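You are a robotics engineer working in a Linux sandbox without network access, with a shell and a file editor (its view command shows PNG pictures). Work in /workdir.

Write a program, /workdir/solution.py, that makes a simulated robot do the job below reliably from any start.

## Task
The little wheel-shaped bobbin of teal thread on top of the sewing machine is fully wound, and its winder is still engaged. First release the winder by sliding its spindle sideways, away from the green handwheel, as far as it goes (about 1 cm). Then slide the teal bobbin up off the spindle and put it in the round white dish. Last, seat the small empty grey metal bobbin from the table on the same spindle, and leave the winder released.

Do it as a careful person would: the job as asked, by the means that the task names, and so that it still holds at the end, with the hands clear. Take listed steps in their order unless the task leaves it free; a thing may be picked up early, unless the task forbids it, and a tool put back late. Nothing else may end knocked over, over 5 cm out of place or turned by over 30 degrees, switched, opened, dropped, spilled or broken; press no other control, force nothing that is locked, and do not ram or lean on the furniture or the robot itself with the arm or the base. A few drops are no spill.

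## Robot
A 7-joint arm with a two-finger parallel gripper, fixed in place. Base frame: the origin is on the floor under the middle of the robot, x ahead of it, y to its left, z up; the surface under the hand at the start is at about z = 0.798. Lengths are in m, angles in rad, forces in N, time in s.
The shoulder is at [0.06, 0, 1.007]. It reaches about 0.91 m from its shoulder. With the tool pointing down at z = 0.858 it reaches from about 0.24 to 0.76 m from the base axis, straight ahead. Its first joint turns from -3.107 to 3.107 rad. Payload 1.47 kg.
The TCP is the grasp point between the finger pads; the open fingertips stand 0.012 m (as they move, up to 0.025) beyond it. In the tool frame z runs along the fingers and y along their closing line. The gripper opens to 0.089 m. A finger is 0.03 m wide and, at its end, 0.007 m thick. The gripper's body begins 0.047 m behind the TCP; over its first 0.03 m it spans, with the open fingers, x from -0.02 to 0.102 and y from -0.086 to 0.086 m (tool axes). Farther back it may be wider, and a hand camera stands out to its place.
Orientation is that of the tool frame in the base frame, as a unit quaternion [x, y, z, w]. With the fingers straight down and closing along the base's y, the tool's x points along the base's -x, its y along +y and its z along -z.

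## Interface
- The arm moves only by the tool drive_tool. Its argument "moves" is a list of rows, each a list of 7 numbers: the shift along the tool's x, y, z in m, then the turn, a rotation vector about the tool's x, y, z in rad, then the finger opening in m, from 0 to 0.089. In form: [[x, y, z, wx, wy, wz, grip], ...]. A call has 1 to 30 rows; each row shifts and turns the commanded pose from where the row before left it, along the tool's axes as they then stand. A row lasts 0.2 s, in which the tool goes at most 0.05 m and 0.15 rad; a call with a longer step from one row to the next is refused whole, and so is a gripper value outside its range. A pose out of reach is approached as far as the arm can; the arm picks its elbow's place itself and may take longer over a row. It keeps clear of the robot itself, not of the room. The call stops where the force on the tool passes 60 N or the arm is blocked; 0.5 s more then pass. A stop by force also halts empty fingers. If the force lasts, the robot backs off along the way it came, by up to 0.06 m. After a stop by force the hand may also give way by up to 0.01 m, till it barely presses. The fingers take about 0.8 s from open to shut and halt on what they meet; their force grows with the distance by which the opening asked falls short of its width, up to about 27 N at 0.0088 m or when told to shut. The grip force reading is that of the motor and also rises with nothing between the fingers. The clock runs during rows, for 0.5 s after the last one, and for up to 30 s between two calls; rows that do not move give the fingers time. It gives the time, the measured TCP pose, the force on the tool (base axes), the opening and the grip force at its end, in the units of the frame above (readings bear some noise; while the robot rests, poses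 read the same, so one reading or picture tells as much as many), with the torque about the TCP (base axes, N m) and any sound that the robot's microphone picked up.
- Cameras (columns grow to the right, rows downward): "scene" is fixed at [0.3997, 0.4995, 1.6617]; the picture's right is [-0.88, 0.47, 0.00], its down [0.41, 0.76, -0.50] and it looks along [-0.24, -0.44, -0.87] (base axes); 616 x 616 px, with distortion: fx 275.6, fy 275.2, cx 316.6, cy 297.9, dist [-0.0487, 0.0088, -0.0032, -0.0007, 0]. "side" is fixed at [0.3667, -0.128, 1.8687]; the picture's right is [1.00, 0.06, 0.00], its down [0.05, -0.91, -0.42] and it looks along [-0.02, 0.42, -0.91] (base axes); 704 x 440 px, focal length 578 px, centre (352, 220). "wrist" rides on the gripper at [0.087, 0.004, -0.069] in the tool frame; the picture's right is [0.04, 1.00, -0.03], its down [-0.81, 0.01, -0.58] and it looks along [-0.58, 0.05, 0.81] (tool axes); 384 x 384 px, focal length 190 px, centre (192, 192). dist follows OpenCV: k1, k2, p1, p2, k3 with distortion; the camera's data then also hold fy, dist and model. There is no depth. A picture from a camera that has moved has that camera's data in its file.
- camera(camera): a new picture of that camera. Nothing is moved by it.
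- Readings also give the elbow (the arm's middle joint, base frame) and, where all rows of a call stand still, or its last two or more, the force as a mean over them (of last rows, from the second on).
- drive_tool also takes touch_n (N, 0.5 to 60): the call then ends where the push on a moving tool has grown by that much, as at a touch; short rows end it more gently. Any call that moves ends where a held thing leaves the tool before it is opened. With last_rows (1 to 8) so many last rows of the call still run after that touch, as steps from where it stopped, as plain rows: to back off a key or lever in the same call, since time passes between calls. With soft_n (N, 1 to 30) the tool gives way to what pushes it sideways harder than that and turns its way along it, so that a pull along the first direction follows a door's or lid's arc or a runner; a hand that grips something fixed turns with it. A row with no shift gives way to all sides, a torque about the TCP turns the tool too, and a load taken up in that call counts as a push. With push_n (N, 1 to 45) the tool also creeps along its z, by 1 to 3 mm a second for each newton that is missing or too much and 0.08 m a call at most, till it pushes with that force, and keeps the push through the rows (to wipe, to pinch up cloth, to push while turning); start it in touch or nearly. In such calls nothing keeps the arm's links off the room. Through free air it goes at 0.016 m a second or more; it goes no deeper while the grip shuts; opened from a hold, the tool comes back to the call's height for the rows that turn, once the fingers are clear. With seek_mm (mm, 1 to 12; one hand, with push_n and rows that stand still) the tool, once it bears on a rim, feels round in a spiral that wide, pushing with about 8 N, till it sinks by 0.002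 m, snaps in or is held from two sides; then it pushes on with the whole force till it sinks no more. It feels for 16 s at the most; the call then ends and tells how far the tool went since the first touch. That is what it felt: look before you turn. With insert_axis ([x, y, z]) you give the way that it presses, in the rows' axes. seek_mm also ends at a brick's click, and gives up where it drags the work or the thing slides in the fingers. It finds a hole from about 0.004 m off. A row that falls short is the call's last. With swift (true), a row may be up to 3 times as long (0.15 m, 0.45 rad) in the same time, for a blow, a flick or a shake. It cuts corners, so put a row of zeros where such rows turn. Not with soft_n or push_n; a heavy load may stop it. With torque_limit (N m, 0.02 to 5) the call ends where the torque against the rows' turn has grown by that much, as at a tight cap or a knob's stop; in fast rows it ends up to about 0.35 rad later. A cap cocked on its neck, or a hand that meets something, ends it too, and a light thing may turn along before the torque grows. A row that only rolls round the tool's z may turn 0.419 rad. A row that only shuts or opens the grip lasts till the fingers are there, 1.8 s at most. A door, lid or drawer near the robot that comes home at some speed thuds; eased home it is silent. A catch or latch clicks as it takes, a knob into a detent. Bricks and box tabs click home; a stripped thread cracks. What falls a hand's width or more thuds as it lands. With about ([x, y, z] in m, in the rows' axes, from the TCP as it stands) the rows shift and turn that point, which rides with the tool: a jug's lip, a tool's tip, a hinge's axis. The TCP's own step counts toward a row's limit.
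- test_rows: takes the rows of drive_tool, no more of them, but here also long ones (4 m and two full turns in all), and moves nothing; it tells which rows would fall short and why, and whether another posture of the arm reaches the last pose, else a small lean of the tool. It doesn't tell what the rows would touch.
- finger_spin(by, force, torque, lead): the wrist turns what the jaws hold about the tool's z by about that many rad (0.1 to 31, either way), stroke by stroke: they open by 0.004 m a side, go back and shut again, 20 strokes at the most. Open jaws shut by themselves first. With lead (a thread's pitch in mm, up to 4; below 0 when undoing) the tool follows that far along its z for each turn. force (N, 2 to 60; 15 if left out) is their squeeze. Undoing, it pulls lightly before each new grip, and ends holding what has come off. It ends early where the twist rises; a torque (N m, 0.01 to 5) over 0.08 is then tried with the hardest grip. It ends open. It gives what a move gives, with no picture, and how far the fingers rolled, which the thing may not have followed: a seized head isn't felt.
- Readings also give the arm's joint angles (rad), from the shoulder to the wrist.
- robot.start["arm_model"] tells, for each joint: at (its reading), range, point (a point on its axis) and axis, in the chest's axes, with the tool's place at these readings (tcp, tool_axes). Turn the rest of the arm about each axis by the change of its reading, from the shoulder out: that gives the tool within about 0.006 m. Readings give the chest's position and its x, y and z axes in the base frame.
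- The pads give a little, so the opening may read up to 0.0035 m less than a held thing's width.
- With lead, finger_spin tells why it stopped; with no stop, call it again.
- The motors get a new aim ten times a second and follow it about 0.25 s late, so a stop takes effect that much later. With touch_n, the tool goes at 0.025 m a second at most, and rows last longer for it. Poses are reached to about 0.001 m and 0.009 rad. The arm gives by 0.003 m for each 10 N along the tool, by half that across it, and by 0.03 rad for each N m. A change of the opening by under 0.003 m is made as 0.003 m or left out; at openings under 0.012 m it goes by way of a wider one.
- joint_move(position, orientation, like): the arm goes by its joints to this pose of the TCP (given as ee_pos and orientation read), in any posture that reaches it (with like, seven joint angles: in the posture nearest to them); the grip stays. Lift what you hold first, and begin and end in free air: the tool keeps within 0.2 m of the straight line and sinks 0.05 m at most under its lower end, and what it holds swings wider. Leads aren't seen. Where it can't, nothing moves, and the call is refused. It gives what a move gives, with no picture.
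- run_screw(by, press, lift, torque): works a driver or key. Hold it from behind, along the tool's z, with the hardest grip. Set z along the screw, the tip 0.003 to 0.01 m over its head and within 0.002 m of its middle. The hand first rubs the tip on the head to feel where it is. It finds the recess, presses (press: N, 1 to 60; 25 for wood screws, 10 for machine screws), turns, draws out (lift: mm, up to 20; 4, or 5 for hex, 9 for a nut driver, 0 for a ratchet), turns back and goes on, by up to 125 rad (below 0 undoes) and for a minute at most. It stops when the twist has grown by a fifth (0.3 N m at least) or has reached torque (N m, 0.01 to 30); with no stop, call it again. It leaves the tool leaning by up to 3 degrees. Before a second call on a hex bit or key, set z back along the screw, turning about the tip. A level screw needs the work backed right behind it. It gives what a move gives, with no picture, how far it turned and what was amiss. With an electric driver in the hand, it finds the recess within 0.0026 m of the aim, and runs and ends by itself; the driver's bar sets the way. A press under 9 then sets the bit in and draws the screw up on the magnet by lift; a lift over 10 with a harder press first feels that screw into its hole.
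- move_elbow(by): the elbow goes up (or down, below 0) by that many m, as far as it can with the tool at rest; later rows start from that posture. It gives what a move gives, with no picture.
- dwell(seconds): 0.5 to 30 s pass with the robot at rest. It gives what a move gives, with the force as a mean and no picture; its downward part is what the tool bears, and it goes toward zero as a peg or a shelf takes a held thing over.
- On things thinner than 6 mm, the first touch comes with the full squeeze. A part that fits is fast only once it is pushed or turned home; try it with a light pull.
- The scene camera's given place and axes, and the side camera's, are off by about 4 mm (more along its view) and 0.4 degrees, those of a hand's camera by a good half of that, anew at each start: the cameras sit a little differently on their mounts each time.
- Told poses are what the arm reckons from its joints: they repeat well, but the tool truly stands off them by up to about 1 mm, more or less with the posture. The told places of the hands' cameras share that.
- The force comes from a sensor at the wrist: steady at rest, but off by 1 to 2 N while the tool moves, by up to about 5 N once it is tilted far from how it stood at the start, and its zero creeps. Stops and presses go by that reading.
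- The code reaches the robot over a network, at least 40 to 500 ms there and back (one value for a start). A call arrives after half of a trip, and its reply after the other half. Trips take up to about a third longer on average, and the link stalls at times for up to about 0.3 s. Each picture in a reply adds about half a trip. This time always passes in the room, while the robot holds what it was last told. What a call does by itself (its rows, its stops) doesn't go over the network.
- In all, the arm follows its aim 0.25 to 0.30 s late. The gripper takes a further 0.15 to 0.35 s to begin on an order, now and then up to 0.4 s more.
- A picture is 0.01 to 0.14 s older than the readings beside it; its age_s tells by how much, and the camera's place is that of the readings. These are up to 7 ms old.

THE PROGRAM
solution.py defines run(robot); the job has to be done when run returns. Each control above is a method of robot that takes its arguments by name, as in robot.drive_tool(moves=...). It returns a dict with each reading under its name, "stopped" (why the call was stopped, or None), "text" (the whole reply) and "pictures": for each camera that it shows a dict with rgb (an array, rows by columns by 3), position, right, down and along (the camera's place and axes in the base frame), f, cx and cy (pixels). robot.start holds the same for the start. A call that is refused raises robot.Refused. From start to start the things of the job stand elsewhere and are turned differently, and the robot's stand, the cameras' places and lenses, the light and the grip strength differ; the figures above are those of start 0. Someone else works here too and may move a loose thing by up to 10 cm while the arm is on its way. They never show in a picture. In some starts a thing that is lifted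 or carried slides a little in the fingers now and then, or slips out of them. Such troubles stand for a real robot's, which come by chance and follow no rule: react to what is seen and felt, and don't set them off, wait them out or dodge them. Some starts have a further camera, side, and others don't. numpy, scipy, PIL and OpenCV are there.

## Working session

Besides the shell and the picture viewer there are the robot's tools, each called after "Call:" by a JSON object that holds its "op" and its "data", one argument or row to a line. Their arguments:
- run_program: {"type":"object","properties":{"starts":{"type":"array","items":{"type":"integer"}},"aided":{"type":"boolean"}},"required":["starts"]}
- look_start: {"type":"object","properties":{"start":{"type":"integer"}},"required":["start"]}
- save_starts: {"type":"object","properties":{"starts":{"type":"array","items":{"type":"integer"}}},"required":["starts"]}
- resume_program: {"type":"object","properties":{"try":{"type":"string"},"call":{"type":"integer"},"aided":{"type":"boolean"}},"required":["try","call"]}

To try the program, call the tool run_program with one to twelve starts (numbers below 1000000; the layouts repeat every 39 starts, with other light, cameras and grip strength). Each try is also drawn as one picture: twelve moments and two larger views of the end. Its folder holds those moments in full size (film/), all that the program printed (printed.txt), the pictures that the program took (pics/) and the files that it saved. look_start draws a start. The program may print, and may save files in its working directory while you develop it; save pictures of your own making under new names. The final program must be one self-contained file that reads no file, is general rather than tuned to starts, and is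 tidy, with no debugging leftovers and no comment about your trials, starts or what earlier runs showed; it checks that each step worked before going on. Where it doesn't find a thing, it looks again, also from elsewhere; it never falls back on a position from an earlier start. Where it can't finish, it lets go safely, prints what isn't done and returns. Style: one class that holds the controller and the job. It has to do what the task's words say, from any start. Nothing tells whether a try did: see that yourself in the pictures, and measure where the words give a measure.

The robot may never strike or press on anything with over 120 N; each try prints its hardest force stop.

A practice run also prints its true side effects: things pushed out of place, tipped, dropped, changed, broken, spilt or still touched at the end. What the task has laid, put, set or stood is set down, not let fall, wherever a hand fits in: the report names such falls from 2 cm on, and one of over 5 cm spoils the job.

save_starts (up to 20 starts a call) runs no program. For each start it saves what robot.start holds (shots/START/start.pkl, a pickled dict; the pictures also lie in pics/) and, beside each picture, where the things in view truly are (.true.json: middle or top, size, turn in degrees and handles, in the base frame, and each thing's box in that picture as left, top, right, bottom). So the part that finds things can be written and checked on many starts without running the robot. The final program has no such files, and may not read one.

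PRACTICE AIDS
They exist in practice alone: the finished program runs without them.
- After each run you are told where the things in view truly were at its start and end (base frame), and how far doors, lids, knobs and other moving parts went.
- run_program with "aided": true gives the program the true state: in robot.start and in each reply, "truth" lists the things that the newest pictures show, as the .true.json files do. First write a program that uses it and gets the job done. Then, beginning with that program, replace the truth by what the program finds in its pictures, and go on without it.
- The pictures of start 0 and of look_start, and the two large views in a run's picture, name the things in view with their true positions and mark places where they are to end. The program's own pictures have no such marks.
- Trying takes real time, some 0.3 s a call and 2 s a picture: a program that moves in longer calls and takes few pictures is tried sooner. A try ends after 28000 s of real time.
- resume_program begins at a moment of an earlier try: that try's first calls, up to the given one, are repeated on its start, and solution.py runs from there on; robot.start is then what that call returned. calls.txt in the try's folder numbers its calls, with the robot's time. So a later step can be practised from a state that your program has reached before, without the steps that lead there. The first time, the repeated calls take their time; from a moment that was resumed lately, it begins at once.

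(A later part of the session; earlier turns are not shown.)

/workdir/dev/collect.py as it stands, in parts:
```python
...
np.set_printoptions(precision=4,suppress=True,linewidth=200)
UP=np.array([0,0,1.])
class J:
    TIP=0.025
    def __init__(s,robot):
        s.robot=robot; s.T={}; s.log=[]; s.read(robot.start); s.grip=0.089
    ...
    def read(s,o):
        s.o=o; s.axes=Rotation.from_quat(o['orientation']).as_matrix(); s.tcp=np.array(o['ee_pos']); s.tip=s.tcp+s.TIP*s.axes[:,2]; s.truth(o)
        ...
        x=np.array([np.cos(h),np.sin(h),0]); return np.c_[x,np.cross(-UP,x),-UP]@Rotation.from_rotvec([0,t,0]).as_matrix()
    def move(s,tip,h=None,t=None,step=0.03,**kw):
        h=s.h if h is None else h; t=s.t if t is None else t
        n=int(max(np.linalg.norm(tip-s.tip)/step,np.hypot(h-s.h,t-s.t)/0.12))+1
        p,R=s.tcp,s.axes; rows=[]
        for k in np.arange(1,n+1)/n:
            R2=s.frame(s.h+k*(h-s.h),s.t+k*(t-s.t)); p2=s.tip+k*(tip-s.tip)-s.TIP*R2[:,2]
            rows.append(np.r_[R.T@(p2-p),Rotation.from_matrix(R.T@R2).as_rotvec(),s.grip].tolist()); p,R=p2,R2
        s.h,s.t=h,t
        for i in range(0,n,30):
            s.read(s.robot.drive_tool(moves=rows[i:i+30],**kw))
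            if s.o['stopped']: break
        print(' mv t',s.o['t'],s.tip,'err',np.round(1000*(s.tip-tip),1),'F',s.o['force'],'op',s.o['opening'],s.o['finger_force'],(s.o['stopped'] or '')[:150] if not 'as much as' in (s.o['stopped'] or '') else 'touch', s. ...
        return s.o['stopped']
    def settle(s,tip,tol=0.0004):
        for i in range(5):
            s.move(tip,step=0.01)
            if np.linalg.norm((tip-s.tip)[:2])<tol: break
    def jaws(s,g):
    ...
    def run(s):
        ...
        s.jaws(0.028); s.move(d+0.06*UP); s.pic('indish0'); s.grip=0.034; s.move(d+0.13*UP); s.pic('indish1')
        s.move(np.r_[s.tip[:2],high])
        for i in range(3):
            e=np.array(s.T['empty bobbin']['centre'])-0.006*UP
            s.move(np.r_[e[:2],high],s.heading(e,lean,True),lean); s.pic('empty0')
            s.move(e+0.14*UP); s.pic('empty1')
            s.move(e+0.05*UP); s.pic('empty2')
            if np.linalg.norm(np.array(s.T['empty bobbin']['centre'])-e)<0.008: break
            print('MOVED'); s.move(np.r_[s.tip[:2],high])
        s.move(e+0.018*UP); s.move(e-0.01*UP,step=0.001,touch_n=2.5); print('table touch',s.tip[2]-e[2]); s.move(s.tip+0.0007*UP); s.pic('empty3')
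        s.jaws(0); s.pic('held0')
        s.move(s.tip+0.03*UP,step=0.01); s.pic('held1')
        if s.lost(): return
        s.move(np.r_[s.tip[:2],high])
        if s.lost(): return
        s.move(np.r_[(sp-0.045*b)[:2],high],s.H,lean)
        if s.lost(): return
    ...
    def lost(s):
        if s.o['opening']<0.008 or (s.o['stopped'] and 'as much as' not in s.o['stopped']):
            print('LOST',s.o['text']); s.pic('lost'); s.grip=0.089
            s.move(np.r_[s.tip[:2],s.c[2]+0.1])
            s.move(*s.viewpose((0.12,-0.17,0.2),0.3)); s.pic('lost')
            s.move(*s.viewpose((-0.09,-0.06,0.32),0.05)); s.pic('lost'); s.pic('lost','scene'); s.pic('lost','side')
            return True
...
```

```bash
cd /workdir; sed -E "s/\[[-0-9., ]+\] \[\]$//; s/\('bobbin', \[[^)]*\)//; s/array//" runs/006_start22/printed.txt | cut -c1-130 | head -72
```

```text
jm [ 1.7248 -0.0289  0.      1.3566 -0.04    1.2734  0.0752] [1.412, -0.033, 0.302, 1.361, -0.026, 1.269, 0.066] None 3.7
PIC over  ('empty bobbin', [0.228, 0.477, 0.801], 0) [0.002 0.434 0.803] 0.012
 mv t 6.9 [0.204  0.4344 1.1173] err [ 0.3 -0.4  0.1] F [-0.1, -0.1, 0.0] op 0.0887 0.0  
PIC table  ('empty bobbin', [0.228, 0.477, 0.801], 0) [0.002 0.434 0.803] 0.012
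 mv t 9.8 [0.0238 0.4203 1.1171] err [-0.5 -0.2 -0.1] F [-0.4, 0.0, 0.1] op 0.0887 0.1  
PIC table  ('empty bobbin', [0.228, 0.477, 0.801], 0) [0.002 0.434 0.803] 0.012
 mv t 11.5 [0.0236 0.4212 1.1759] err [-0.2  0.8  0.9] F [-0.2, -0.1, -0.1] op 0.0887 0.0  
lean 0.22
 mv t 14.5 [0.0702 0.6069 1.161 ] err [-0.7 -0.3  1. ] F [-0.2, -0.2, -0.3] op 0.0355 0.1  
PIC teal0  ('empty bobbin', [0.228, 0.477, 0.801], 0) [0.002 0.434 0.803] 0.012
 mv t 16.9 [0.0719 0.6126 1.1086] err [ 1.3  0.5 -1.4] F [0.0, -0.3, 0.0] op 0.0355 0.2  
PIC teal1  ('empty bobbin', [0.228, 0.477, 0.801], 0) [0.002 0.434 0.803] 0.012
 mv t 18.8 [0.066  0.6572 1.1046] err [-1.   0.2 -0.4] F [-0.2, -0.1, -0.4] op 0.0355 0.1  
PIC teal2 ('bobbin', ([-4.9,  1. , 21. ]), 7) ('empty bobbin', [0.228, 0.477, 0.801], 0) [0.002 0.434 0.803] 0.012
 mv t 20.3 [0.0674 0.6567 1.096 ] err [ 0.4 -0.3  1. ] F [-0.2, -0.1, -0.2] op 0.0355 0.0  
 mv t 21.4 [0.0664 0.657  1.094 ] err [-0.6 -0.  -1. ] F [0.0, -0.3, -0.1] op 0.0355 0.0  
 mv t 22.4 [0.0677 0.657  1.0958] err [ 0.7 -0.   0.8] F [-0.1, 0.0, -0.1] op 0.0355 0.0  
 mv t 23.4 [0.067  0.6574 1.0946] err [-0.   0.4 -0.4] F [-0.2, -0.1, -0.1] op 0.0355 0.1  
 mv t 24.4 [0.0668 0.6572 1.0949] err [-0.2  0.2 -0.1] F [-0.3, -0.2, 0.0] op 0.0355 0.1  
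 mv t 26.6 [0.0667 0.6563 1.0766] err [-0.3 -0.7  0.1] F [-0.1, 0.3, -0.2] op 0.0355 0.0  
PIC teal3 ('bobbin', ([ 2.1,  0.3, -6. ]), 7) ('empty bobbin', [0.228, 0.477, 0.801], 0) [0.002 0.434 0.803] 0.012
 jaws 0.0217 28.1 [0.4, 0.0, -0.1]
PIC tealheld ('bobbin', ([ 2.1, -0.7, -6.1]), 6) ('empty bobbin', [0.228, 0.477, 0.801], 0) [0.002 0.434 0.803] 0.0116
 mv t 34.3 [0.055  0.6554 1.0766] err [14.2  1.1  0.1] F [0.4, -0.9, 0.1] op 0.0213 28.1 touch 
slid 0.011761580290509418
 mv t 38.3 [0.0547 0.6553 1.1057] err [-0.3 -0.1 -0.9] F [-0.2, 0.0, -0.1] op 0.0213 27.5  
PIC bare0 ('bobbin', ([ 1.9, -0.6, -5. ]), 5) ('empty bobbin', [0.228, 0.477, 0.801], 0) [0.002 0.434 0.803] 0.0
 mv t 40.3 [0.0551 0.6545 1.1447] err [ 0.4 -0.8 -0.3] F [0.1, -0.1, -0.2] op 0.0213 28.3  
heading (np.float64(0.02), np.float64(1.7038457693360436), np.float64(0.0))
 mv t 43.0 [0.0017 0.4351 1.1456] err [-0.3  1.1  0.6] F [0.4, -0.2, 0.0] op 0.0213 27.7  
PIC dish0 ('bobbin', ([ 1.9, -0.5, -5.4]), 14) ('empty bobbin', [0.228, 0.477, 0.801], 0) [0.002 0.434 0.803] 0.0
heading (np.float64(0.02), np.float64(1.7038457693360436), np.float64(0.0))
 mv t 44.4 [0.0025 0.4343 1.1459] err [0.5 0.3 0.9] F [0.0, 0.0, -0.4] op 0.0213 27.2  
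 mv t 46.8 [0.0001 0.4335 0.9335] err [-1.9 -0.5  0.5] F [-0.1, -0.5, 0.2] op 0.0213 27.9  
PIC dish1 ('bobbin', ([ 0.5, -0.1, -4.5]), 14) ('empty bobbin', [0.228, 0.477, 0.801], 0) [0.002 0.434 0.803] 0.0
 mv t 48.7 [0.0018 0.4335 0.8619] err [-0.2 -0.5 -1.1] F [0.3, -0.2, 0.0] op 0.0213 27.8  
PIC dish2 ('bobbin', ([ 1.6, -0.6, -6.1]), 14) ('empty bobbin', [0.228, 0.477, 0.801], 0) [0.002 0.434 0.803] 0.0
 mv t 50.1 [0.0023 0.4346 0.8637] err [0.3 0.6 0.7] F [0.1, -0.3, -0.2] op 0.0213 27.7  
 mv t 51.4 [0.0017 0.4336 0.8178] err [-0.3 -0.4 -0.2] F [-0.2, -0.1, -0.2] op 0.0213 27.8  
 mv t 55.2 [0.0021 0.4336 0.8051] err [ 0.1 -0.4 12.1] F [0.4, -0.1, 0.0] op 0.0213 27.9 touch 
 jaws 0.0279 0.0 [0.3, -0.4, -0.1]
 mv t 58.0 [0.0024 0.4335 0.8631] err [ 0.4 -0.5  0.1] F [0.2, -0.3, -0.2] op 0.0279 0.1  
PIC indish0  ('empty bobbin', [0.228, 0.477, 0.801], 0) [0.002 0.434 0.803] 0.0
 mv t 59.8 [0.0019 0.4345 0.9328] err [-0.1  0.5 -0.2] F [0.4, -0.5, -0.4] op 0.034 0.1  
PIC indish1  ('empty bobbin', [0.228, 0.477, 0.801], 0) [0.002 0.434 0.803] 0.0
 mv t 62.7 [0.0025 0.4349 1.1449] err [ 0.6  0.4 -0.1] F [0.3, -0.3, -0.4] op 0.034 0.0  
heading (np.float64(0.018690456471896873), np.float64(1.232413989449847), np.float64(0.0))
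 mv t 65.2 [0.2277 0.4779 1.1449] err [-0.3  0.9 -0.1] F [0.1, -0.2, 0.2] op 0.034 0.1  
PIC empty0  ('empty bobbin', [0.228, 0.477, 0.801], 0) [0.002 0.434 0.803] 0.0
 mv t 68.0 [0.2275 0.4762 0.9344] err [-0.5 -0.8 -0.6] F [-0.4, -0.1, 0.1] op 0.034 0.0  
PIC empty1  ('empty bobbin', [0.228, 0.477, 0.801], 0) [0.002 0.434 0.803] 0.0
 mv t 69.9 [0.228  0.4774 0.8455] err [-0.   0.4  0.5] F [-0.2, -0.3, 0.0] op 0.034 0.0  
PIC empty2  ('empty bobbin', [0.228, 0.477, 0.801], 0) [0.002 0.434 0.803] 0.0
 mv t 71.7 [0.2279 0.4772 0.813 ] err [-0.1  0.2 -0. ] F [-0.1, -0.3, -0.3] op 0.034 0.1  
 mv t 76.0 [0.2282 0.4771 0.7978] err [ 0.2  0.1 12.8] F [-0.1, -0.5, 0.7] op 0.034 0.0 touch 
table touch 0.0027856154486884943
 mv t 77.1 [0.2285 0.4772 0.7979] err [ 0.3  0.1 -0.5] F [0.1, -0.2, 0.1] op 0.034 0.1  
PIC empty3  ('empty bobbin', ([ 0.4, -0.4, -3.1]), 0) [0.002 0.434 0.803] 0.0
 jaws 0.0203 27.8 [-0.2, -0.2, 0.4]
PIC held0  ('empty bobbin', ([ 0.2, -0.1, -2.6]), 0) [0.002 0.434 0.803] 0.0
 mv t 81.2 [0.2284 0.4768 0.8285] err [ 0.2 -0.5  0.1] F [0.0, -0.1, -0.2] op 0.0203 28.2  
PIC held1  ('empty bobbin', ([ 0.6, -0.4, -2.4]), 0) [0.002 0.434 0.803] 0.0
 mv t 84.7 [0.2279 0.4762 1.1451] err [-0.5 -0.6  0.1] F [0.3, -0.3, -0.6] op 0.0203 28.2  
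 mv t 87.1 [0.0586 0.6112 1.145 ] err [-0.  0.  0.] F [-0.1, -0.3, 0.2] op 0.0203 27.8  
 mv t 88.4 [0.0585 0.6109 1.1002] err [-0.1 -0.3  0.2] F [0.3, -0.4, -0.2] op 0.0203 27.9  
PIC bare1  ('empty bobbin', ([ 0.5, -0.5, -1.7]), 0) [0.002 0.434 0.803] 0.0
 mv t 90.3 [0.0912 0.6393 1.0993] err [-0.3  0.4 -0.7] F [-0.1, -0.2, -0.7] op 0.0203 27.5  
PIC bare2  ('empty bobbin', ([ 0.3, -0.2, -2.7]), 1) [0.002 0.434 0.803] 0.0
 mv t 92.0 [0.0553 0.6555 1.1038] err [ 0.3 -0.6 -0.2] F [0.2, -0.2, -0.2] op 0.0203 27.4  
PIC bare3  ('empty bobbin', ([ 1.2, -0.2, -3. ]), 0) [0.002 0.434 0.803] 0.0
 mv t 93.5 [0.0551 0.6556 1.0974] err [-0.3  0.1  1.6] F [0.2, -0.2, 0.0] op 0.0203 27.5  
PIC held2  ('empty bobbin', ([ 1. , -0. , -2.4]), 0) [0.002 0.434 0.803] 0.0
```

```bash
cd /workdir; python3 - <<'E'
s=open('dev/collect.py').read()
s=s.replace("UP=np.array([0,0,1.])","UP=np.array([0,0,1.])\nimport builtins\nLOG=open('log.txt','w')\ndef print(*a): builtins.print(*a,file=LOG,flush=True)")
s=s.replace("def move(s,tip,h=None,t=None,step=0.03,**kw):","def move(s,tip,h=None,t=None,step=0.03,hold=0,**kw):")
s=s.replace("        s.h,s.t=h,t\n        for i in range(0,n,30):","        s.h,s.t=h,t; rows+=[[0,0,0,0,0,0,s.grip]]*hold\n        for i in range(0,len(rows),30):")
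s=s.replace("s.move(tip,step=0.01)\n","s.move(tip if i==0 else s.tip+0.5*(tip-s.tip),step=0.003,hold=2); print('SETTLE',i,np.round(1000*(s.tip-tip),1))\n")
s=s.replace("print('LOST',s.o['text'])","builtins.print('LOST',s.o['stopped'],s.o['t'],s.tip); print('LOST',s.o['text'])").replace("print('MOVED')","builtins.print('MOVED')")
open('dev/collect.py','w').write(s)
E
cp dev/collect.py solution.py
```

```text
(no output)
```

Call:
{"op": "run_program", "data": {
  "starts": [2,3,4,5,6,7,8,9,10,11,12,13],
  "aided": true
}}

```text
start 2: the program ran to its end; ended at 113 s after 84 calls; force stops 0; side effects: none; picture: runs/007_start2/film.png
truly, at the start (base frame, m): bobbin winder middle [0.531, 0.37, 1.07], slid to 0.012 (shut 0.0, open 0.012); bobbin middle [0.53, 0.37, 1.083], turned -46.0 degrees; sorting dish top [0.283, 0.3, 0.802], turned 32.0 degrees; empty bobbin middle [0.416, 0.202, 0.801], turned 178.0 degrees; bobbin winder spindle top [0.531, 0.37, 1.07], turned -46.0 degrees; take-up lever middle [0.33, 0.523, 1.051], slid to 0.0001 (shut 0.0, open 0.05); spool of thread middle [0.485, 0.454, 1.097], turned -46.0 degrees; stitch length dial middle [0.473, 0.329, 1.003], turned to -30.0 degrees (shut -90.0, open 90.0); sew key middle [0.454, 0.354, 0.917], slid to -0.0 (shut 0.0, open 0.003); sewing machine middle [0.433, 0.473, 0.958], turned -46.0 degrees; handwheel middle [0.578, 0.325, 1.01], turned to -0.0 degrees (shut 0.0, open 360.0); sorting dish middle [0.283, 0.3, 0.813], turned 32.0 degrees
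truly, at the end (base frame, m): bobbin winder middle [0.522, 0.379, 1.07], slid to 0.0 (shut 0.0, open 0.012); bobbin middle [0.284, 0.301, 0.808], turned -38.0 degrees; sorting dish top [0.283, 0.3, 0.802], turned 32.0 degrees; empty bobbin middle [0.522, 0.379, 1.085], turned -147.0 degrees; bobbin winder spindle top [0.522, 0.379, 1.07], turned -46.0 degrees; stitch length dial middle [0.473, 0.329, 1.003], turned to -30.0 degrees (shut -90.0, open 90.0); spool of thread middle [0.485, 0.454, 1.097], turned -46.0 degrees; handwheel middle [0.578, 0.325, 1.01], turned to 0.0 degrees (shut 0.0, open 360.0); take-up lever middle [0.33, 0.523, 1.051], slid to 0.0001 (shut 0.0, open 0.05); sewing machine power key middle [0.497, 0.309, 0.917], slid to -0.0 (shut 0.0, open 0.003); sew key middle [0.454, 0.354, 0.917], slid to -0.0 (shut 0.0, open 0.003); sewing machine middle [0.433, 0.473, 0.958], turned -46.0 degrees
truly, parts that move: bobbin winder slides from 0 (shut) to 12 (open) mm: 12 at the start, -0 to 12 on the way, 0 at the end; take-up lever slides from 0 (shut) to 50 (open) mm: 0.1 at the start, 0.1 to 0.1 on the way, 0.1 at the end; stitch length dial turns from -90 (shut) to 90 (open) degrees: -30 at the start, -30 to -30 on the way, -30 at the end; sew key slides from 0 (shut) to 3 (open) mm: -0 at the start, -0 to -0 on the way, -0 at the end; handwheel turns from 0 (shut) to 360 (open) degrees: -0 at the start, -0 to -0 on the way, 0 at the end; sewing machine power key slides from 0 (shut) to 3 (open) mm: -0 at the start, -0 to -0 on the way, -0 at the end; reverse key slides from 0 (shut) to 3 (open) mm: -0 at the start, -0 to -0 on the way, -0 at the end; bobbin cover slides from 0 (shut) to 38 (open) mm: 0 at the start, 0 to 0 on the way, 0 at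 the end

start 3: the program ran to its end; ended at 142 s after 88 calls; force stops 0; side effects: none; picture: runs/007_start3/film.png
truly, at the start (base frame, m): bobbin winder middle [0.523, 0.33, 1.079], slid to 0.012 (shut 0.0, open 0.012); bobbin middle [0.523, 0.33, 1.093], turned -46.0 degrees; sorting dish top [0.371, 0.219, 0.811], turned 50.0 degrees; empty bobbin middle [0.475, 0.138, 0.81], turned 118.0 degrees; bobbin winder spindle top [0.523, 0.33, 1.079], turned -46.0 degrees; spool of thread middle [0.477, 0.413, 1.106], turned -46.0 degrees; stitch length dial middle [0.466, 0.289, 1.013], turned to -30.0 degrees (shut -90.0, open 90.0); sew key middle [0.447, 0.313, 0.927], slid to -0.0 (shut 0.0, open 0.003); sewing machine middle [0.425, 0.432, 0.968], turned -46.0 degrees; reverse key middle [0.468, 0.292, 0.927], slid to -0.0 (shut 0.0, open 0.003); bobbin cover middle [0.307, 0.485, 0.876], slid to 0.0 (shut 0.0, open 0.038); handwheel middle [0.571, 0.285, 1.02], turned to -0.0 degrees (shut 0.0, open 360.0); sewing machine power key middle [0.49, 0.269, 0.927], slid to -0.0 (shut 0.0, open 0.003)
truly, at the end (base frame, m): bobbin winder middle [0.515, 0.338, 1.079], slid to 0.0 (shut 0.0, open 0.012); bobbin middle [0.371, 0.218, 0.817], turned -100.0 degrees; sorting dish top [0.372, 0.219, 0.811], turned 50.0 degrees; empty bobbin middle [0.515, 0.338, 1.085], turned 51.0 degrees; bobbin winder spindle top [0.515, 0.338, 1.079], turned -46.0 degrees; stitch length dial middle [0.466, 0.289, 1.013], turned to -30.0 degrees (shut -90.0, open 90.0); spool of thread middle [0.477, 0.413, 1.106], turned -46.0 degrees; handwheel middle [0.571, 0.285, 1.02], turned to -0.0 degrees (shut 0.0, open 360.0); sewing machine power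 key middle [0.49, 0.269, 0.927], slid to -0.0 (shut 0.0, open 0.003); sew key middle [0.447, 0.313, 0.927], slid to -0.0 (shut 0.0, open 0.003); sewing machine middle [0.425, 0.432, 0.968], turned -46.0 degrees
truly, parts that move: bobbin winder slides from 0 (shut) to 12 (open) mm: 12 at the start, -0 to 12 on the way, 0 at the end; stitch length dial turns from -90 (shut) to 90 (open) degrees: -30 at the start, -30 to -30 on the way, -30 at the end; sew key slides from 0 (shut) to 3 (open) mm: -0 at the start, -0 to -0 on the way, -0 at the end; reverse key slides from 0 (shut) to 3 (open) mm: -0 at the start, -0 to -0 on the way, -0 at the end; bobbin cover slides from 0 (shut) to 38 (open) mm: 0 at the start, 0 to 0 on the way, 0 at the end; handwheel turns from 0 (shut) to 360 (open) degrees: -0 at the start, -0 to -0 on the way, -0 at the end; sewing machine power key slides from 0 (shut) to 3 (open) mm: -0 at the start, -0 to -0 on the way, -0 at the end; presser foot slides from 0 (shut) to 13 (open) mm: -0 at the start, -0 to -0 on the way, -0 at the end

start 4: the program ran to its end; ended at 115 s after 83 calls; force stops 0; side effects: none; picture: runs/007_start4/film.png
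truly, at the start (base frame, m): bobbin winder middle [0.494, 0.313, 1.069], slid to 0.012 (shut 0.0, open 0.012); bobbin middle [0.494, 0.313, 1.082], turned -52.0 degrees; sorting dish top [0.269, 0.237, 0.802], turned 166.0 degrees; empty bobbin middle [0.369, 0.161, 0.801], turned 10.0 degrees; bobbin winder spindle top [0.494, 0.313, 1.069], turned -52.0 degrees; stitch length dial middle [0.433, 0.278, 1.003], turned to -30.0 degrees (shut -90.0, open 90.0); spool of thread middle [0.457, 0.401, 1.096], turned -52.0 degrees; handwheel middle [0.536, 0.264, 1.01], turned to -0.0 degrees (shut 0.0, open 360.0); take-up lever middle [0.309, 0.484, 1.051], slid to 0.0001 (shut 0.0, open 0.05); reverse key middle [0.435, 0.281, 0.917], slid to -0.0 (shut 0.0, open 0.003); sew key middle [0.416, 0.304, 0.917], slid to -0.0 (shut 0.0, open 0.003); sewing machine power key middle [0.454, 0.255, 0.917], slid to -0.0 (shut 0.0, open 0.003)
truly, at the end (base frame, m): bobbin winder middle [0.486, 0.322, 1.069], slid to 0.0 (shut 0.0, open 0.012); bobbin middle [0.269, 0.236, 0.808], turned -41.0 degrees; sorting dish top [0.27, 0.237, 0.802], turned 166.0 degrees; empty bobbin middle [0.487, 0.322, 1.075], turned 54.0 degrees; bobbin winder spindle top [0.486, 0.322, 1.069], turned -52.0 degrees; stitch length dial middle [0.433, 0.278, 1.003], turned to -30.0 degrees (shut -90.0, open 90.0); spool of thread middle [0.457, 0.401, 1.096], turned -52.0 degrees; handwheel middle [0.536, 0.264, 1.01], turned to -0.0 degrees (shut 0.0, open 360.0); take-up lever middle [0.309, 0.484, 1.051], slid to 0.0001 (shut 0.0, open 0.05); sewing machine power key middle [0.454, 0.255, 0.917], slid to -0.0 (shut 0.0, open 0.003); sew key middle [0.416, 0.304, 0.917], slid to -0.0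 (shut 0.0, open 0.003); sewing machine middle [0.406, 0.425, 0.958], turned -52.0 degrees
truly, parts that move: bobbin winder slides from 0 (shut) to 12 (open) mm: 12 at the start, -0 to 12 on the way, 0 at the end; stitch length dial turns from -90 (shut) to 90 (open) degrees: -30 at the start, -30 to -30 on the way, -30 at the end; handwheel turns from 0 (shut) to 360 (open) degrees: -0 at the start, -0 to -0 on the way, -0 at the end; take-up lever slides from 0 (shut) to 50 (open) mm: 0.1 at the start, 0.1 to 0.1 on the way, 0.1 at the end; reverse key slides from 0 (shut) to 3 (open) mm: -0 at the start, -0 to -0 on the way, -0 at the end; sew key slides from 0 (shut) to 3 (open) mm: -0 at the start, -0 to -0 on the way, -0 at the end; sewing machine power key slides from 0 (shut) to 3 (open) mm: -0 at the start, -0 to -0 on the way, -0 at the end; bobbin cover slides from 0 (shut) to 38 (open) mm: 0 at the start, 0 to 0 on the way, 0 at the end

start 5: the program ran to its end; ended at 116 s after 90 calls; force stops 0; side effects: none; picture: runs/007_start5/film.png
truly, at the start (base frame, m): bobbin winder middle [0.627, -0.095, 1.077], slid to 0.012 (shut 0.0, open 0.012); bobbin middle [0.627, -0.095, 1.09], turned -91.0 degrees; sorting dish top [0.433, -0.041, 0.809], turned 59.0 degrees; empty bobbin middle [0.458, -0.199, 0.808], turned -98.0 degrees; bobbin winder spindle top [0.627, -0.095, 1.077], turned -91.0 degrees; stitch length dial middle [0.558, -0.084, 1.01], turned to -30.0 degrees (shut -90.0, open 90.0)
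truly, at the end (base frame, m): bobbin winder middle [0.628, -0.083, 1.077], slid to 0.0 (shut 0.0, open 0.012); bobbin middle [0.433, -0.041, 0.815], turned -50.0 degrees; sorting dish top [0.433, -0.041, 0.809], turned 59.0 degrees; empty bobbin middle [0.628, -0.083, 1.083], turned -108.0 degrees; bobbin winder spindle top [0.628, -0.083, 1.077], turned -91.0 degrees; stitch length dial middle [0.558, -0.084, 1.01], turned to -30.0 degrees (shut -90.0, open 90.0); spool of thread middle [0.654, -0.003, 1.104], turned -91.0 degrees; handwheel middle [0.629, -0.16, 1.017], turned to 0.0 degrees (shut 0.0, open 360.0); reverse key middle [0.561, -0.083, 0.924], slid to -0.0 (shut 0.0, open 0.003); sewing machine power key middle [0.561, -0.115, 0.924], slid to -0.0 (shut 0.0, open 0.003); sew key middle [0.562, -0.053, 0.924], slid to -0.0 (shut 0.0, open 0.003); sewing machine middle [0.63, 0.047, 0.965], turned -91.0 degrees
truly, parts that move: bobbin winder slides from 0 (shut) to 12 (open) mm: 12 at the start, -0 to 12 on the way, 0 at the end; stitch length dial turns from -90 (shut) to 90 (open) degrees: -30 at the start, -30 to -30 on the way, -30 at the end; handwheel turns from 0 (shut) to 360 (open) degrees: -0 at the start, -0 to -0 on the way, 0 at the end; sew key slides from 0 (shut) to 3 (open) mm: -0 at the start, -0 to -0 on the way, -0 at the end; reverse key slides from 0 (shut) to 3 (open) mm: -0 at the start, -0 to -0 on the way, -0 at the end; presser foot lever turns from 0 (shut) to 50 (open) degrees: -0 at the start, -0 to -0 on the way, -0 at the end; sewing machine power key slides from 0 (shut) to 3 (open) mm: -0 at the start, -0 to -0 on the way, -0 at the end; presser foot slides from 0 (shut) to 13 (open) mm: -0 at the start, -0 to -0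 on the way, -0 at the end
MOVED

start 6: the program ran to its end; ended at 122 s after 85 calls; force stops 0; side effects: none; picture: runs/007_start6/film.png
truly, at the start (base frame, m): bobbin winder middle [0.481, 0.352, 1.076], slid to 0.012 (shut 0.0, open 0.012); bobbin middle [0.481, 0.352, 1.089], turned -44.0 degrees; sorting dish top [0.262, 0.297, 0.809], turned 144.0 degrees; empty bobbin middle [0.289, 0.133, 0.808], turned -49.0 degrees; bobbin winder spindle top [0.481, 0.352, 1.076], turned -44.0 degrees; spool of thread middle [0.432, 0.434, 1.103], turned -44.0 degrees; take-up lever middle [0.274, 0.496, 1.058], slid to 0.0001 (shut 0.0, open 0.05); stitch length dial middle [0.425, 0.309, 1.01], turned to -30.0 degrees (shut -90.0, open 90.0); handwheel middle [0.53, 0.309, 1.017], turned to -0.0 degrees (shut 0.0, open 360.0); sew key middle [0.405, 0.333, 0.924], slid to -0.0 (shut 0.0, open 0.003); reverse key middle [0.427, 0.312, 0.924], slid to -0.0 (shut 0.0, open 0.003); sewing machine power key middle [0.45, 0.29, 0.924], slid to -0.0 (shut 0.0, open 0.003); sewing machine middle [0.379, 0.451, 0.965], turned -44.0 degrees; sorting dish middle [0.262, 0.297, 0.821], turned 144.0 degrees; bobbin cover middle [0.259, 0.5, 0.873], slid to 0.0 (shut 0.0, open 0.038)
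truly, at the end (base frame, m): bobbin winder middle [0.472, 0.36, 1.076], slid to 0.0 (shut 0.0, open 0.012); bobbin middle [0.262, 0.296, 0.815], turned -15.0 degrees; sorting dish top [0.262, 0.297, 0.809], turned 144.0 degrees; empty bobbin middle [0.472, 0.361, 1.094], turned -29.0 degrees; bobbin winder spindle top [0.472, 0.36, 1.076], turned -44.0 degrees; stitch length dial middle [0.425, 0.309, 1.01], turned to -30.0 degrees (shut -90.0, open 90.0); spool of thread middle [0.432, 0.434, 1.103], turned -44.0 degrees; handwheel middle [0.53, 0.309, 1.017], turned to 0.0 degrees (shut 0.0, open 360.0); take-up lever middle [0.274, 0.496, 1.058], slid to 0.0001 (shut 0.0, open 0.05); reverse key middle [0.427, 0.312, 0.924], slid to -0.0 (shut 0.0, open 0.003); sewing machine power key middle [0.45, 0.29, 0.924], slid to -0.0 (shut 0.0, open 0.003); sew key middle [0.405, 0.333, 0.924], slid to -0.0 (shut 0.0, open 0.003); sewing machine middle [0.379, 0.451, 0.965], turned -44.0 degrees
truly, parts that move: bobbin winder slides from 0 (shut) to 12 (open) mm: 12 at the start, -0 to 12 on the way, 0 at the end; take-up lever slides from 0 (shut) to 50 (open) mm: 0.1 at the start, 0.1 to 0.1 on the way, 0.1 at the end; stitch length dial turns from -90 (shut) to 90 (open) degrees: -30 at the start, -30 to -30 on the way, -30 at the end; handwheel turns from 0 (shut) to 360 (open) degrees: -0 at the start, -0 to -0 on the way, 0 at the end; sew key slides from 0 (shut) to 3 (open) mm: -0 at the start, -0 to -0 on the way, -0 at the end; reverse key slides from 0 (shut) to 3 (open) mm: -0 at the start, -0 to -0 on the way, -0 at the end; sewing machine power key slides from 0 (shut) to 3 (open) mm: -0 at the start, -0 to -0 on the way, -0 at the end; bobbin cover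 slides from 0 (shut) to 38 (open) mm: 0 at the start, 0 to 0 on the way, 0 at the end

start 7: the program ran to its end; ended at 115 s after 87 calls; force stops 0; side effects: none; picture: runs/007_start7/film.png
truly, at the start (base frame, m): bobbin winder middle [0.453, 0.377, 1.076], slid to 0.012 (shut 0.0, open 0.012); bobbin middle [0.453, 0.377, 1.088], turned -46.0 degrees; sorting dish top [0.222, 0.313, 0.808], turned 134.0 degrees; empty bobbin middle [0.415, 0.161, 0.807], turned 17.0 degrees; bobbin winder spindle top [0.453, 0.377, 1.076], turned -46.0 degrees; take-up lever middle [0.251, 0.527, 1.057], slid to 0.0001 (shut 0.0, open 0.05); spool of thread middle [0.407, 0.46, 1.103], turned -46.0 degrees; stitch length dial middle [0.396, 0.335, 1.009], turned to -30.0 degrees (shut -90.0, open 90.0); sew key middle [0.377, 0.36, 0.923], slid to -0.0 (shut 0.0, open 0.003); reverse key middle [0.398, 0.338, 0.923], slid to -0.0 (shut 0.0, open 0.003); handwheel middle [0.501, 0.332, 1.016], turned to -0.0 degrees (shut 0.0, open 360.0); sewing machine power key middle [0.42, 0.315, 0.923], slid to -0.0 (shut 0.0, open 0.003); sewing machine middle [0.354, 0.478, 0.964], turned -46.0 degrees
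truly, at the end (base frame, m): bobbin winder middle [0.445, 0.385, 1.076], slid to 0.0 (shut 0.0, open 0.012); bobbin middle [0.222, 0.314, 0.814], turned -27.0 degrees; sorting dish top [0.222, 0.313, 0.808], turned 134.0 degrees; empty bobbin middle [0.445, 0.386, 1.082], turned 60.0 degrees; bobbin winder spindle top [0.445, 0.385, 1.076], turned -46.0 degrees; stitch length dial middle [0.396, 0.335, 1.009], turned to -30.0 degrees (shut -90.0, open 90.0); spool of thread middle [0.407, 0.46, 1.103], turned -46.0 degrees; handwheel middle [0.501, 0.332, 1.016], turned to -0.0 degrees (shut 0.0, open 360.0); take-up lever middle [0.251, 0.527, 1.057], slid to 0.0001 (shut 0.0, open 0.05); sewing machine power key middle [0.42, 0.315, 0.923], slid to -0.0 (shut 0.0, open 0.003); sew key middle [0.377, 0.36, 0.923], slid to -0.0 (shut 0.0, open 0.003); sewing machine middle [0.354, 0.478, 0.964], turned -46.0 degrees
truly, parts that move: bobbin winder slides from 0 (shut) to 12 (open) mm: 12 at the start, -0 to 12 on the way, 0 at the end; take-up lever slides from 0 (shut) to 50 (open) mm: 0.1 at the start, 0.1 to 0.1 on the way, 0.1 at the end; stitch length dial turns from -90 (shut) to 90 (open) degrees: -30 at the start, -30 to -30 on the way, -30 at the end; sew key slides from 0 (shut) to 3 (open) mm: -0 at the start, -0 to -0 on the way, -0 at the end; reverse key slides from 0 (shut) to 3 (open) mm: -0 at the start, -0 to -0 on the way, -0 at the end; handwheel turns from 0 (shut) to 360 (open) degrees: -0 at the start, -0 to -0 on the way, -0 at the end; sewing machine power key slides from 0 (shut) to 3 (open) mm: -0 at the start, -0 to -0 on the way, -0 at the end; presser foot slides from 0 (shut) to 13 (open) mm: -0 at the start, -0 to -0 on the way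, -0 at the end
MOVED

start 8: the program ran to its end; ended at 91 s after 60 calls; force stops 0; side effects: none; picture: runs/007_start8/film.png
truly, at the start (base frame, m): bobbin winder middle [0.436, 0.414, 1.065], slid to 0.012 (shut 0.0, open 0.012); bobbin middle [0.436, 0.414, 1.078], turned -38.0 degrees; sorting dish top [0.236, 0.243, 0.798], turned 87.0 degrees; empty bobbin middle [0.372, 0.217, 0.796], turned 55.0 degrees; bobbin winder spindle top [0.436, 0.414, 1.065], turned -38.0 degrees; stitch length dial middle [0.385, 0.365, 0.998], turned to -30.0 degrees (shut -90.0, open 90.0); handwheel middle [0.489, 0.376, 1.005], turned to -0.0 degrees (shut 0.0, open 360.0); spool of thread middle [0.379, 0.49, 1.091], turned -38.0 degrees; sewing machine power key middle [0.412, 0.349, 0.912], slid to -0.0 (shut 0.0, open 0.003); reverse key middle [0.386, 0.368, 0.912], slid to -0.0 (shut 0.0, open 0.003); sew key middle [0.363, 0.387, 0.912], slid to -0.0 (shut 0.0, open 0.003); take-up lever middle [0.215, 0.536, 1.046], slid to 0.0001 (shut 0.0, open 0.05); felt dusting block middle [0.351, 0.133, 0.803], turned 52.0 degrees
truly, at the end (base frame, m): bobbin winder middle [0.426, 0.421, 1.065], slid to 0.0 (shut 0.0, open 0.012); bobbin middle [0.235, 0.241, 0.803], turned -36.0 degrees; sorting dish top [0.237, 0.243, 0.798], turned 87.0 degrees; empty bobbin middle [0.447, 0.168, 0.796], turned 56.0 degrees; bobbin winder spindle top [0.426, 0.421, 1.065], turned -38.0 degrees; spool of thread middle [0.379, 0.49, 1.091], turned -38.0 degrees; take-up lever middle [0.215, 0.536, 1.046], slid to 0.0001 (shut 0.0, open 0.05); stitch length dial middle [0.385, 0.365, 0.998], turned to -30.0 degrees (shut -90.0, open 90.0); handwheel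 middle [0.489, 0.376, 1.005], turned to 0.0 degrees (shut 0.0, open 360.0); sew key middle [0.363, 0.387, 0.912], slid to -0.0 (shut 0.0, open 0.003); reverse key middle [0.386, 0.368, 0.912], slid to -0.0 (shut 0.0, open 0.003); sewing machine middle [0.324, 0.501, 0.953], turned -38.0 degrees; sewing machine power key middle [0.412, 0.349, 0.912], slid to -0.0 (shut 0.0, open 0.003)
truly, parts that move: bobbin winder slides from 0 (shut) to 12 (open) mm: 12 at the start, -0 to 12 on the way, 0 at the end; stitch length dial turns from -90 (shut) to 90 (open) degrees: -30 at the start, -30 to -30 on the way, -30 at the end; handwheel turns from 0 (shut) to 360 (open) degrees: -0 at the start, -0 to -0 on the way, 0 at the end; sewing machine power key slides from 0 (shut) to 3 (open) mm: -0 at the start, -0 to -0 on the way, -0 at the end; reverse key slides from 0 (shut) to 3 (open) mm: -0 at the start, -0 to -0 on the way, -0 at the end; sew key slides from 0 (shut) to 3 (open) mm: -0 at the start, -0 to -0 on the way, -0 at the end; take-up lever slides from 0 (shut) to 50 (open) mm: 0.1 at the start, 0.1 to 0.1 on the way, 0.1 at the end; bobbin cover slides from 0 (shut) to 38 (open) mm: 0 at the start, 0 to 0 on the way, 0 at the end
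LOST None 76.9 [0.372  0.2178 0.8206]

start 9: the program ran to its end; ended at 124 s after 85 calls; force stops 0; side effects: none; picture: runs/007_start9/film.png
truly, at the start (base frame, m): bobbin winder middle [0.481, 0.369, 1.065], slid to 0.012 (shut 0.0, open 0.012); bobbin middle [0.481, 0.37, 1.077], turned -45.0 degrees; sorting dish top [0.283, 0.292, 0.797], turned 22.0 degrees; empty bobbin middle [0.333, 0.136, 0.796], turned -138.0 degrees; bobbin winder spindle top [0.481, 0.369, 1.065], turned -45.0 degrees
truly, at the end (base frame, m): bobbin winder middle [0.472, 0.378, 1.065], slid to 0.0 (shut 0.0, open 0.012); bobbin middle [0.283, 0.292, 0.803], turned -18.0 degrees; sorting dish top [0.283, 0.292, 0.797], turned 22.0 degrees; empty bobbin middle [0.473, 0.378, 1.07], turned -62.0 degrees; bobbin winder spindle top [0.472, 0.378, 1.065], turned -45.0 degrees; stitch length dial middle [0.424, 0.328, 0.998], turned to -30.0 degrees (shut -90.0, open 90.0); spool of thread middle [0.434, 0.453, 1.091], turned -45.0 degrees; handwheel middle [0.529, 0.325, 1.005], turned to -0.0 degrees (shut 0.0, open 360.0); sewing machine power key middle [0.448, 0.308, 0.912], slid to -0.0 (shut 0.0, open 0.003); sew key middle [0.405, 0.352, 0.912], slid to -0.0 (shut 0.0, open 0.003); sewing machine middle [0.381, 0.471, 0.953], turned -45.0 degrees; presser foot lever middle [0.357, 0.517, 0.936], turned to -0.0 degrees (shut 0.0, open 50.0)
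truly, parts that move: bobbin winder slides from 0 (shut) to 12 (open) mm: 12 at the start, -0 to 12 on the way, 0 at the end; stitch length dial turns from -90 (shut) to 90 (open) degrees: -30 at the start, -30 to -30 on the way, -30 at the end; handwheel turns from 0 (shut) to 360 (open) degrees: -0 at the start, -0 to -0 on the way, -0 at the end; sew key slides from 0 (shut) to 3 (open) mm: -0 at the start, -0 to -0 on the way, -0 at the end; presser foot lever turns from 0 (shut) to 50 (open) degrees: -0 at the start, -0 to -0 on the way, -0 at the end; reverse key slides from 0 (shut) to 3 (open) mm: -0 at the start, -0 to -0 on the way, -0 at the end; sewing machine power key slides from 0 (shut) to 3 (open) mm: -0 at the start, -0 to -0 on the way, -0 at the end; bobbin cover slides from 0 (shut) to 38 (open) mm: 0 at the start, 0 to 0 on the way, 0 at the end

start 10: the program ran to its end; ended at 112 s after 88 calls; force stops 0; side effects: none; picture: runs/007_start10/film.png
truly, at the start (base frame, m): bobbin winder middle [0.529, 0.317, 1.071], slid to 0.012 (shut 0.0, open 0.012); bobbin middle [0.529, 0.317, 1.084], turned -45.0 degrees; sorting dish top [0.334, 0.134, 0.804], turned 92.0 degrees; empty bobbin middle [0.485, 0.078, 0.802], turned -33.0 degrees; bobbin winder spindle top [0.529, 0.317, 1.071], turned -45.0 degrees; stitch length dial middle [0.473, 0.275, 1.004], turned to -30.0 degrees (shut -90.0, open 90.0); spool of thread middle [0.483, 0.4, 1.097], turned -45.0 degrees; handwheel middle [0.577, 0.272, 1.011], turned to -0.0 degrees (shut 0.0, open 360.0); take-up lever middle [0.326, 0.466, 1.052], slid to 0.0001 (shut 0.0, open 0.05); reverse key middle [0.474, 0.278, 0.918], slid to -0.0 (shut 0.0, open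 0.003); sew key middle [0.453, 0.299, 0.918], slid to -0.0 (shut 0.0, open 0.003); sewing machine power key middle [0.497, 0.255, 0.918], slid to -0.0 (shut 0.0, open 0.003); sorting dish middle [0.334, 0.134, 0.815], turned 92.0 degrees
truly, at the end (base frame, m): bobbin winder middle [0.521, 0.325, 1.071], slid to 0.0 (shut 0.0, open 0.012); bobbin middle [0.334, 0.134, 0.809], turned -64.0 degrees; sorting dish top [0.334, 0.133, 0.804], turned 91.0 degrees; empty bobbin middle [0.521, 0.325, 1.076], turned -23.0 degrees; bobbin winder spindle top [0.521, 0.325, 1.071], turned -45.0 degrees; stitch length dial middle [0.473, 0.275, 1.004], turned to -30.0 degrees (shut -90.0, open 90.0); spool of thread middle [0.483, 0.4, 1.097], turned -45.0 degrees; handwheel middle [0.577, 0.272, 1.011], turned to -0.0 degrees (shut 0.0, open 360.0); take-up lever middle [0.326, 0.466, 1.052], slid to 0.0001 (shut 0.0, open 0.05); reverse key middle [0.474, 0.278, 0.918], slid to -0.0 (shut 0.0, open 0.003); sewing machine power key middle [0.497, 0.255, 0.918], slid to -0.0 (shut 0.0, open 0.003); sew key middle [0.453, 0.299, 0.918], slid to -0.0 (shut 0.0, open 0.003); sewing machine middle [0.43, 0.418, 0.959], turned -45.0 degrees
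truly, parts that move: bobbin winder slides from 0 (shut) to 12 (open) mm: 12 at the start, -0 to 12 on the way, 0 at the end; stitch length dial turns from -90 (shut) to 90 (open) degrees: -30 at the start, -30 to -30 on the way, -30 at the end; handwheel turns from 0 (shut) to 360 (open) degrees: -0 at the start, -0 to -0 on the way, -0 at the end; take-up lever slides from 0 (shut) to 50 (open) mm: 0.1 at the start, 0.1 to 0.1 on the way, 0.1 at the end; reverse key slides from 0 (shut) to 3 (open) mm: -0 at the start, -0 to -0 on the way, -0 at the end; sew key slides from 0 (shut) to 3 (open) mm: -0 at the start, -0 to -0 on the way, -0 at the end; sewing machine power key slides from 0 (shut) to 3 (open) mm: -0 at the start, -0 to -0 on the way, -0 at the end; presser foot lever turns from 0 (shut) to 50 (open) degrees: -0 at the start, -0 to -0 on the way, -0 at the end

start 11: the program ran to its end; ended at 118 s after 81 calls; force stops 0; side effects: none; picture: runs/007_start11/film.png
truly, at the start (base frame, m): bobbin winder middle [0.488, 0.339, 1.065], slid to 0.012 (shut 0.0, open 0.012); bobbin middle [0.488, 0.339, 1.077], turned -50.0 degrees; sorting dish top [0.225, 0.262, 0.797], turned -153.0 degrees; empty bobbin middle [0.39, 0.159, 0.796], turned 34.0 degrees; bobbin winder spindle top [0.488, 0.339, 1.065], turned -50.0 degrees; stitch length dial middle [0.428, 0.301, 0.998], turned to -30.0 degrees (shut -90.0, open 90.0); handwheel middle [0.532, 0.291, 1.005], turned to -0.0 degrees (shut 0.0, open 360.0); sewing machine power key middle [0.451, 0.28, 0.912], slid to -0.0 (shut 0.0, open 0.003)
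truly, at the end (base frame, m): bobbin winder middle [0.48, 0.348, 1.065], slid to 0.0 (shut 0.0, open 0.012); bobbin middle [0.226, 0.262, 0.803], turned -32.0 degrees; sorting dish top [0.225, 0.262, 0.797], turned -153.0 degrees; empty bobbin middle [0.48, 0.348, 1.071], turned 87.0 degrees; bobbin winder spindle top [0.48, 0.348, 1.065], turned -50.0 degrees; stitch length dial middle [0.428, 0.301, 0.998], turned to -30.0 degrees (shut -90.0, open 90.0); spool of thread middle [0.447, 0.425, 1.092], turned -50.0 degrees; handwheel middle [0.532, 0.291, 1.005], turned to -0.0 degrees (shut 0.0, open 360.0); take-up lever middle [0.296, 0.502, 1.046], slid to 0.0001 (shut 0.0, open 0.05); reverse key middle [0.43, 0.304, 0.912], slid to -0.0 (shut 0.0, open 0.003); sewing machine power key middle [0.451, 0.28, 0.912], slid to -0.0 (shut 0.0, open 0.003); sew key middle [0.411, 0.327, 0.912], slid to -0.0 (shut 0.0, open 0.003); sewing machine middle [0.396, 0.447, 0.954], turned -50.0 degrees
truly, parts that move: bobbin winder slides from 0 (shut) to 12 (open) mm: 12 at the start, -0 to 12 on the way, 0 at the end; stitch length dial turns from -90 (shut) to 90 (open) degrees: -30 at the start, -30 to -30 on the way, -30 at the end; handwheel turns from 0 (shut) to 360 (open) degrees: -0 at the start, -0 to -0 on the way, -0 at the end; sewing machine power key slides from 0 (shut) to 3 (open) mm: -0 at the start, -0 to -0 on the way, -0 at the end; take-up lever slides from 0 (shut) to 50 (open) mm: 0.1 at the start, 0.1 to 0.1 on the way, 0.1 at the end; sew key slides from 0 (shut) to 3 (open) mm: -0 at the start, -0 to -0 on the way, -0 at the end; reverse key slides from 0 (shut) to 3 (open) mm: -0 at the start, -0 to -0 on the way, -0 at the end; bobbin cover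 slides from 0 (shut) to 38 (open) mm: 0 at the start, 0 to 0 on the way, 0 at the end

start 12: the program ran to its end; ended at 118 s after 85 calls; force stops 0; side effects: none; picture: runs/007_start12/film.png
truly, at the start (base frame, m): bobbin winder middle [0.567, 0.276, 1.076], slid to 0.012 (shut 0.0, open 0.012); bobbin middle [0.566, 0.276, 1.089], turned -51.0 degrees; sorting dish top [0.338, 0.156, 0.808], turned -25.0 degrees; empty bobbin middle [0.539, 0.068, 0.807], turned 147.0 degrees; bobbin winder spindle top [0.567, 0.276, 1.076], turned -51.0 degrees; take-up lever middle [0.38, 0.445, 1.057], slid to 0.0001 (shut 0.0, open 0.05); spool of thread middle [0.529, 0.364, 1.103], turned -51.0 degrees; stitch length dial middle [0.506, 0.241, 1.009], turned to -30.0 degrees (shut -90.0, open 90.0); sewing machine middle [0.478, 0.387, 0.964], turned -51.0 degrees; sew key middle [0.489, 0.267, 0.923], slid to -0.0 (shut 0.0, open 0.003)
truly, at the end (base frame, m): bobbin winder middle [0.559, 0.286, 1.076], slid to 0.0 (shut 0.0, open 0.012); bobbin middle [0.337, 0.156, 0.814], turned -77.0 degrees; sorting dish top [0.338, 0.156, 0.808], turned -25.0 degrees; empty bobbin middle [0.559, 0.286, 1.082], turned 170.0 degrees; bobbin winder spindle top [0.559, 0.286, 1.076], turned -51.0 degrees; stitch length dial middle [0.506, 0.241, 1.009], turned to -30.0 degrees (shut -90.0, open 90.0); spool of thread middle [0.529, 0.364, 1.103], turned -51.0 degrees; handwheel middle [0.61, 0.227, 1.016], turned to 0.0 degrees (shut 0.0, open 360.0); take-up lever middle [0.38, 0.445, 1.057], slid to 0.0001 (shut 0.0, open 0.05); reverse key middle [0.508, 0.243, 0.923], slid to -0.0 (shut 0.0, open 0.003); sewing machine power key middle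 [0.528, 0.218, 0.923], slid to -0.0 (shut 0.0, open 0.003); sew key middle [0.489, 0.267, 0.923], slid to -0.0 (shut 0.0, open 0.003); sewing machine middle [0.478, 0.387, 0.964], turned -51.0 degrees
truly, parts that move: bobbin winder slides from 0 (shut) to 12 (open) mm: 12 at the start, -0 to 12 on the way, 0 at the end; take-up lever slides from 0 (shut) to 50 (open) mm: 0.1 at the start, 0.1 to 0.1 on the way, 0.1 at the end; stitch length dial turns from -90 (shut) to 90 (open) degrees: -30 at the start, -30 to -30 on the way, -30 at the end; sew key slides from 0 (shut) to 3 (open) mm: -0 at the start, -0 to -0 on the way, -0 at the end; handwheel turns from 0 (shut) to 360 (open) degrees: -0 at the start, -0 to -0 on the way, 0 at the end; reverse key slides from 0 (shut) to 3 (open) mm: -0 at the start, -0 to -0 on the way, -0 at the end; sewing machine power key slides from 0 (shut) to 3 (open) mm: -0 at the start, -0 to -0 on the way, -0 at the end; bobbin cover slides from 0 (shut) to 38 (open) mm: 0 at the start, 0 to 0 on the way, 0 at the end

start 13: the program ran to its end; ended at 145 s after 79 calls; force stops 0; side effects: none; picture: runs/007_start13/film.png
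truly, at the start (base frame, m): bobbin winder middle [0.524, 0.305, 1.072], slid to 0.012 (shut 0.0, open 0.012); bobbin middle [0.524, 0.305, 1.085], turned -51.0 degrees; sorting dish top [0.279, 0.203, 0.805], turned -134.0 degrees; empty bobbin middle [0.392, 0.161, 0.804], turned 111.0 degrees; bobbin winder spindle top [0.524, 0.305, 1.072], turned -51.0 degrees; stitch length dial middle [0.463, 0.269, 1.006], turned to -30.0 degrees (shut -90.0, open 90.0); spool of thread middle [0.486, 0.393, 1.099], turned -51.0 degrees; handwheel middle [0.567, 0.256, 1.013], turned to -0.0 degrees (shut 0.0, open 360.0)
truly, at the end (base frame, m): bobbin winder middle [0.516, 0.314, 1.072], slid to 0.0 (shut 0.0, open 0.012); bobbin middle [0.278, 0.203, 0.811], turned -47.0 degrees; sorting dish top [0.279, 0.204, 0.805], turned -134.0 degrees; empty bobbin middle [0.516, 0.314, 1.078], turned 145.0 degrees; bobbin winder spindle top [0.516, 0.314, 1.072], turned -51.0 degrees; stitch length dial middle [0.463, 0.269, 1.006], turned to -30.0 degrees (shut -90.0, open 90.0); spool of thread middle [0.486, 0.393, 1.099], turned -51.0 degrees; handwheel middle [0.567, 0.256, 1.013], turned to -0.0 degrees (shut 0.0, open 360.0); reverse key middle [0.465, 0.272, 0.92], slid to -0.0 (shut 0.0, open 0.003); sewing machine power key middle [0.485, 0.247, 0.92], slid to -0.0 (shut 0.0, open 0.003); sew key middle [0.446, 0.296, 0.92], slid to -0.0 (shut 0.0, open 0.003); sewing machine middle [0.435, 0.416, 0.961], turned -51.0 degrees
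truly, parts that move: bobbin winder slides from 0 (shut) to 12 (open) mm: 12 at the start, -0 to 12 on the way, 0 at the end; stitch length dial turns from -90 (shut) to 90 (open) degrees: -30 at the start, -30 to -30 on the way, -30 at the end; handwheel turns from 0 (shut) to 360 (open) degrees: -0 at the start, -0 to -0 on the way, -0 at the end; sew key slides from 0 (shut) to 3 (open) mm: -0 at the start, -0 to -0 on the way, -0 at the end; reverse key slides from 0 (shut) to 3 (open) mm: -0 at the start, -0 to -0 on the way, -0 at the end; sewing machine power key slides from 0 (shut) to 3 (open) mm: -0 at the start, -0 to -0 on the way, -0 at the end; bobbin cover slides from 0 (shut) to 38 (open) mm: 0 at the start, 0 to 0 on the way, 0 at the end; presser foot slides from 0 (shut) to 13 (open) mm: -0 at the start, -0 to -0 on the way, -0 at the end
```

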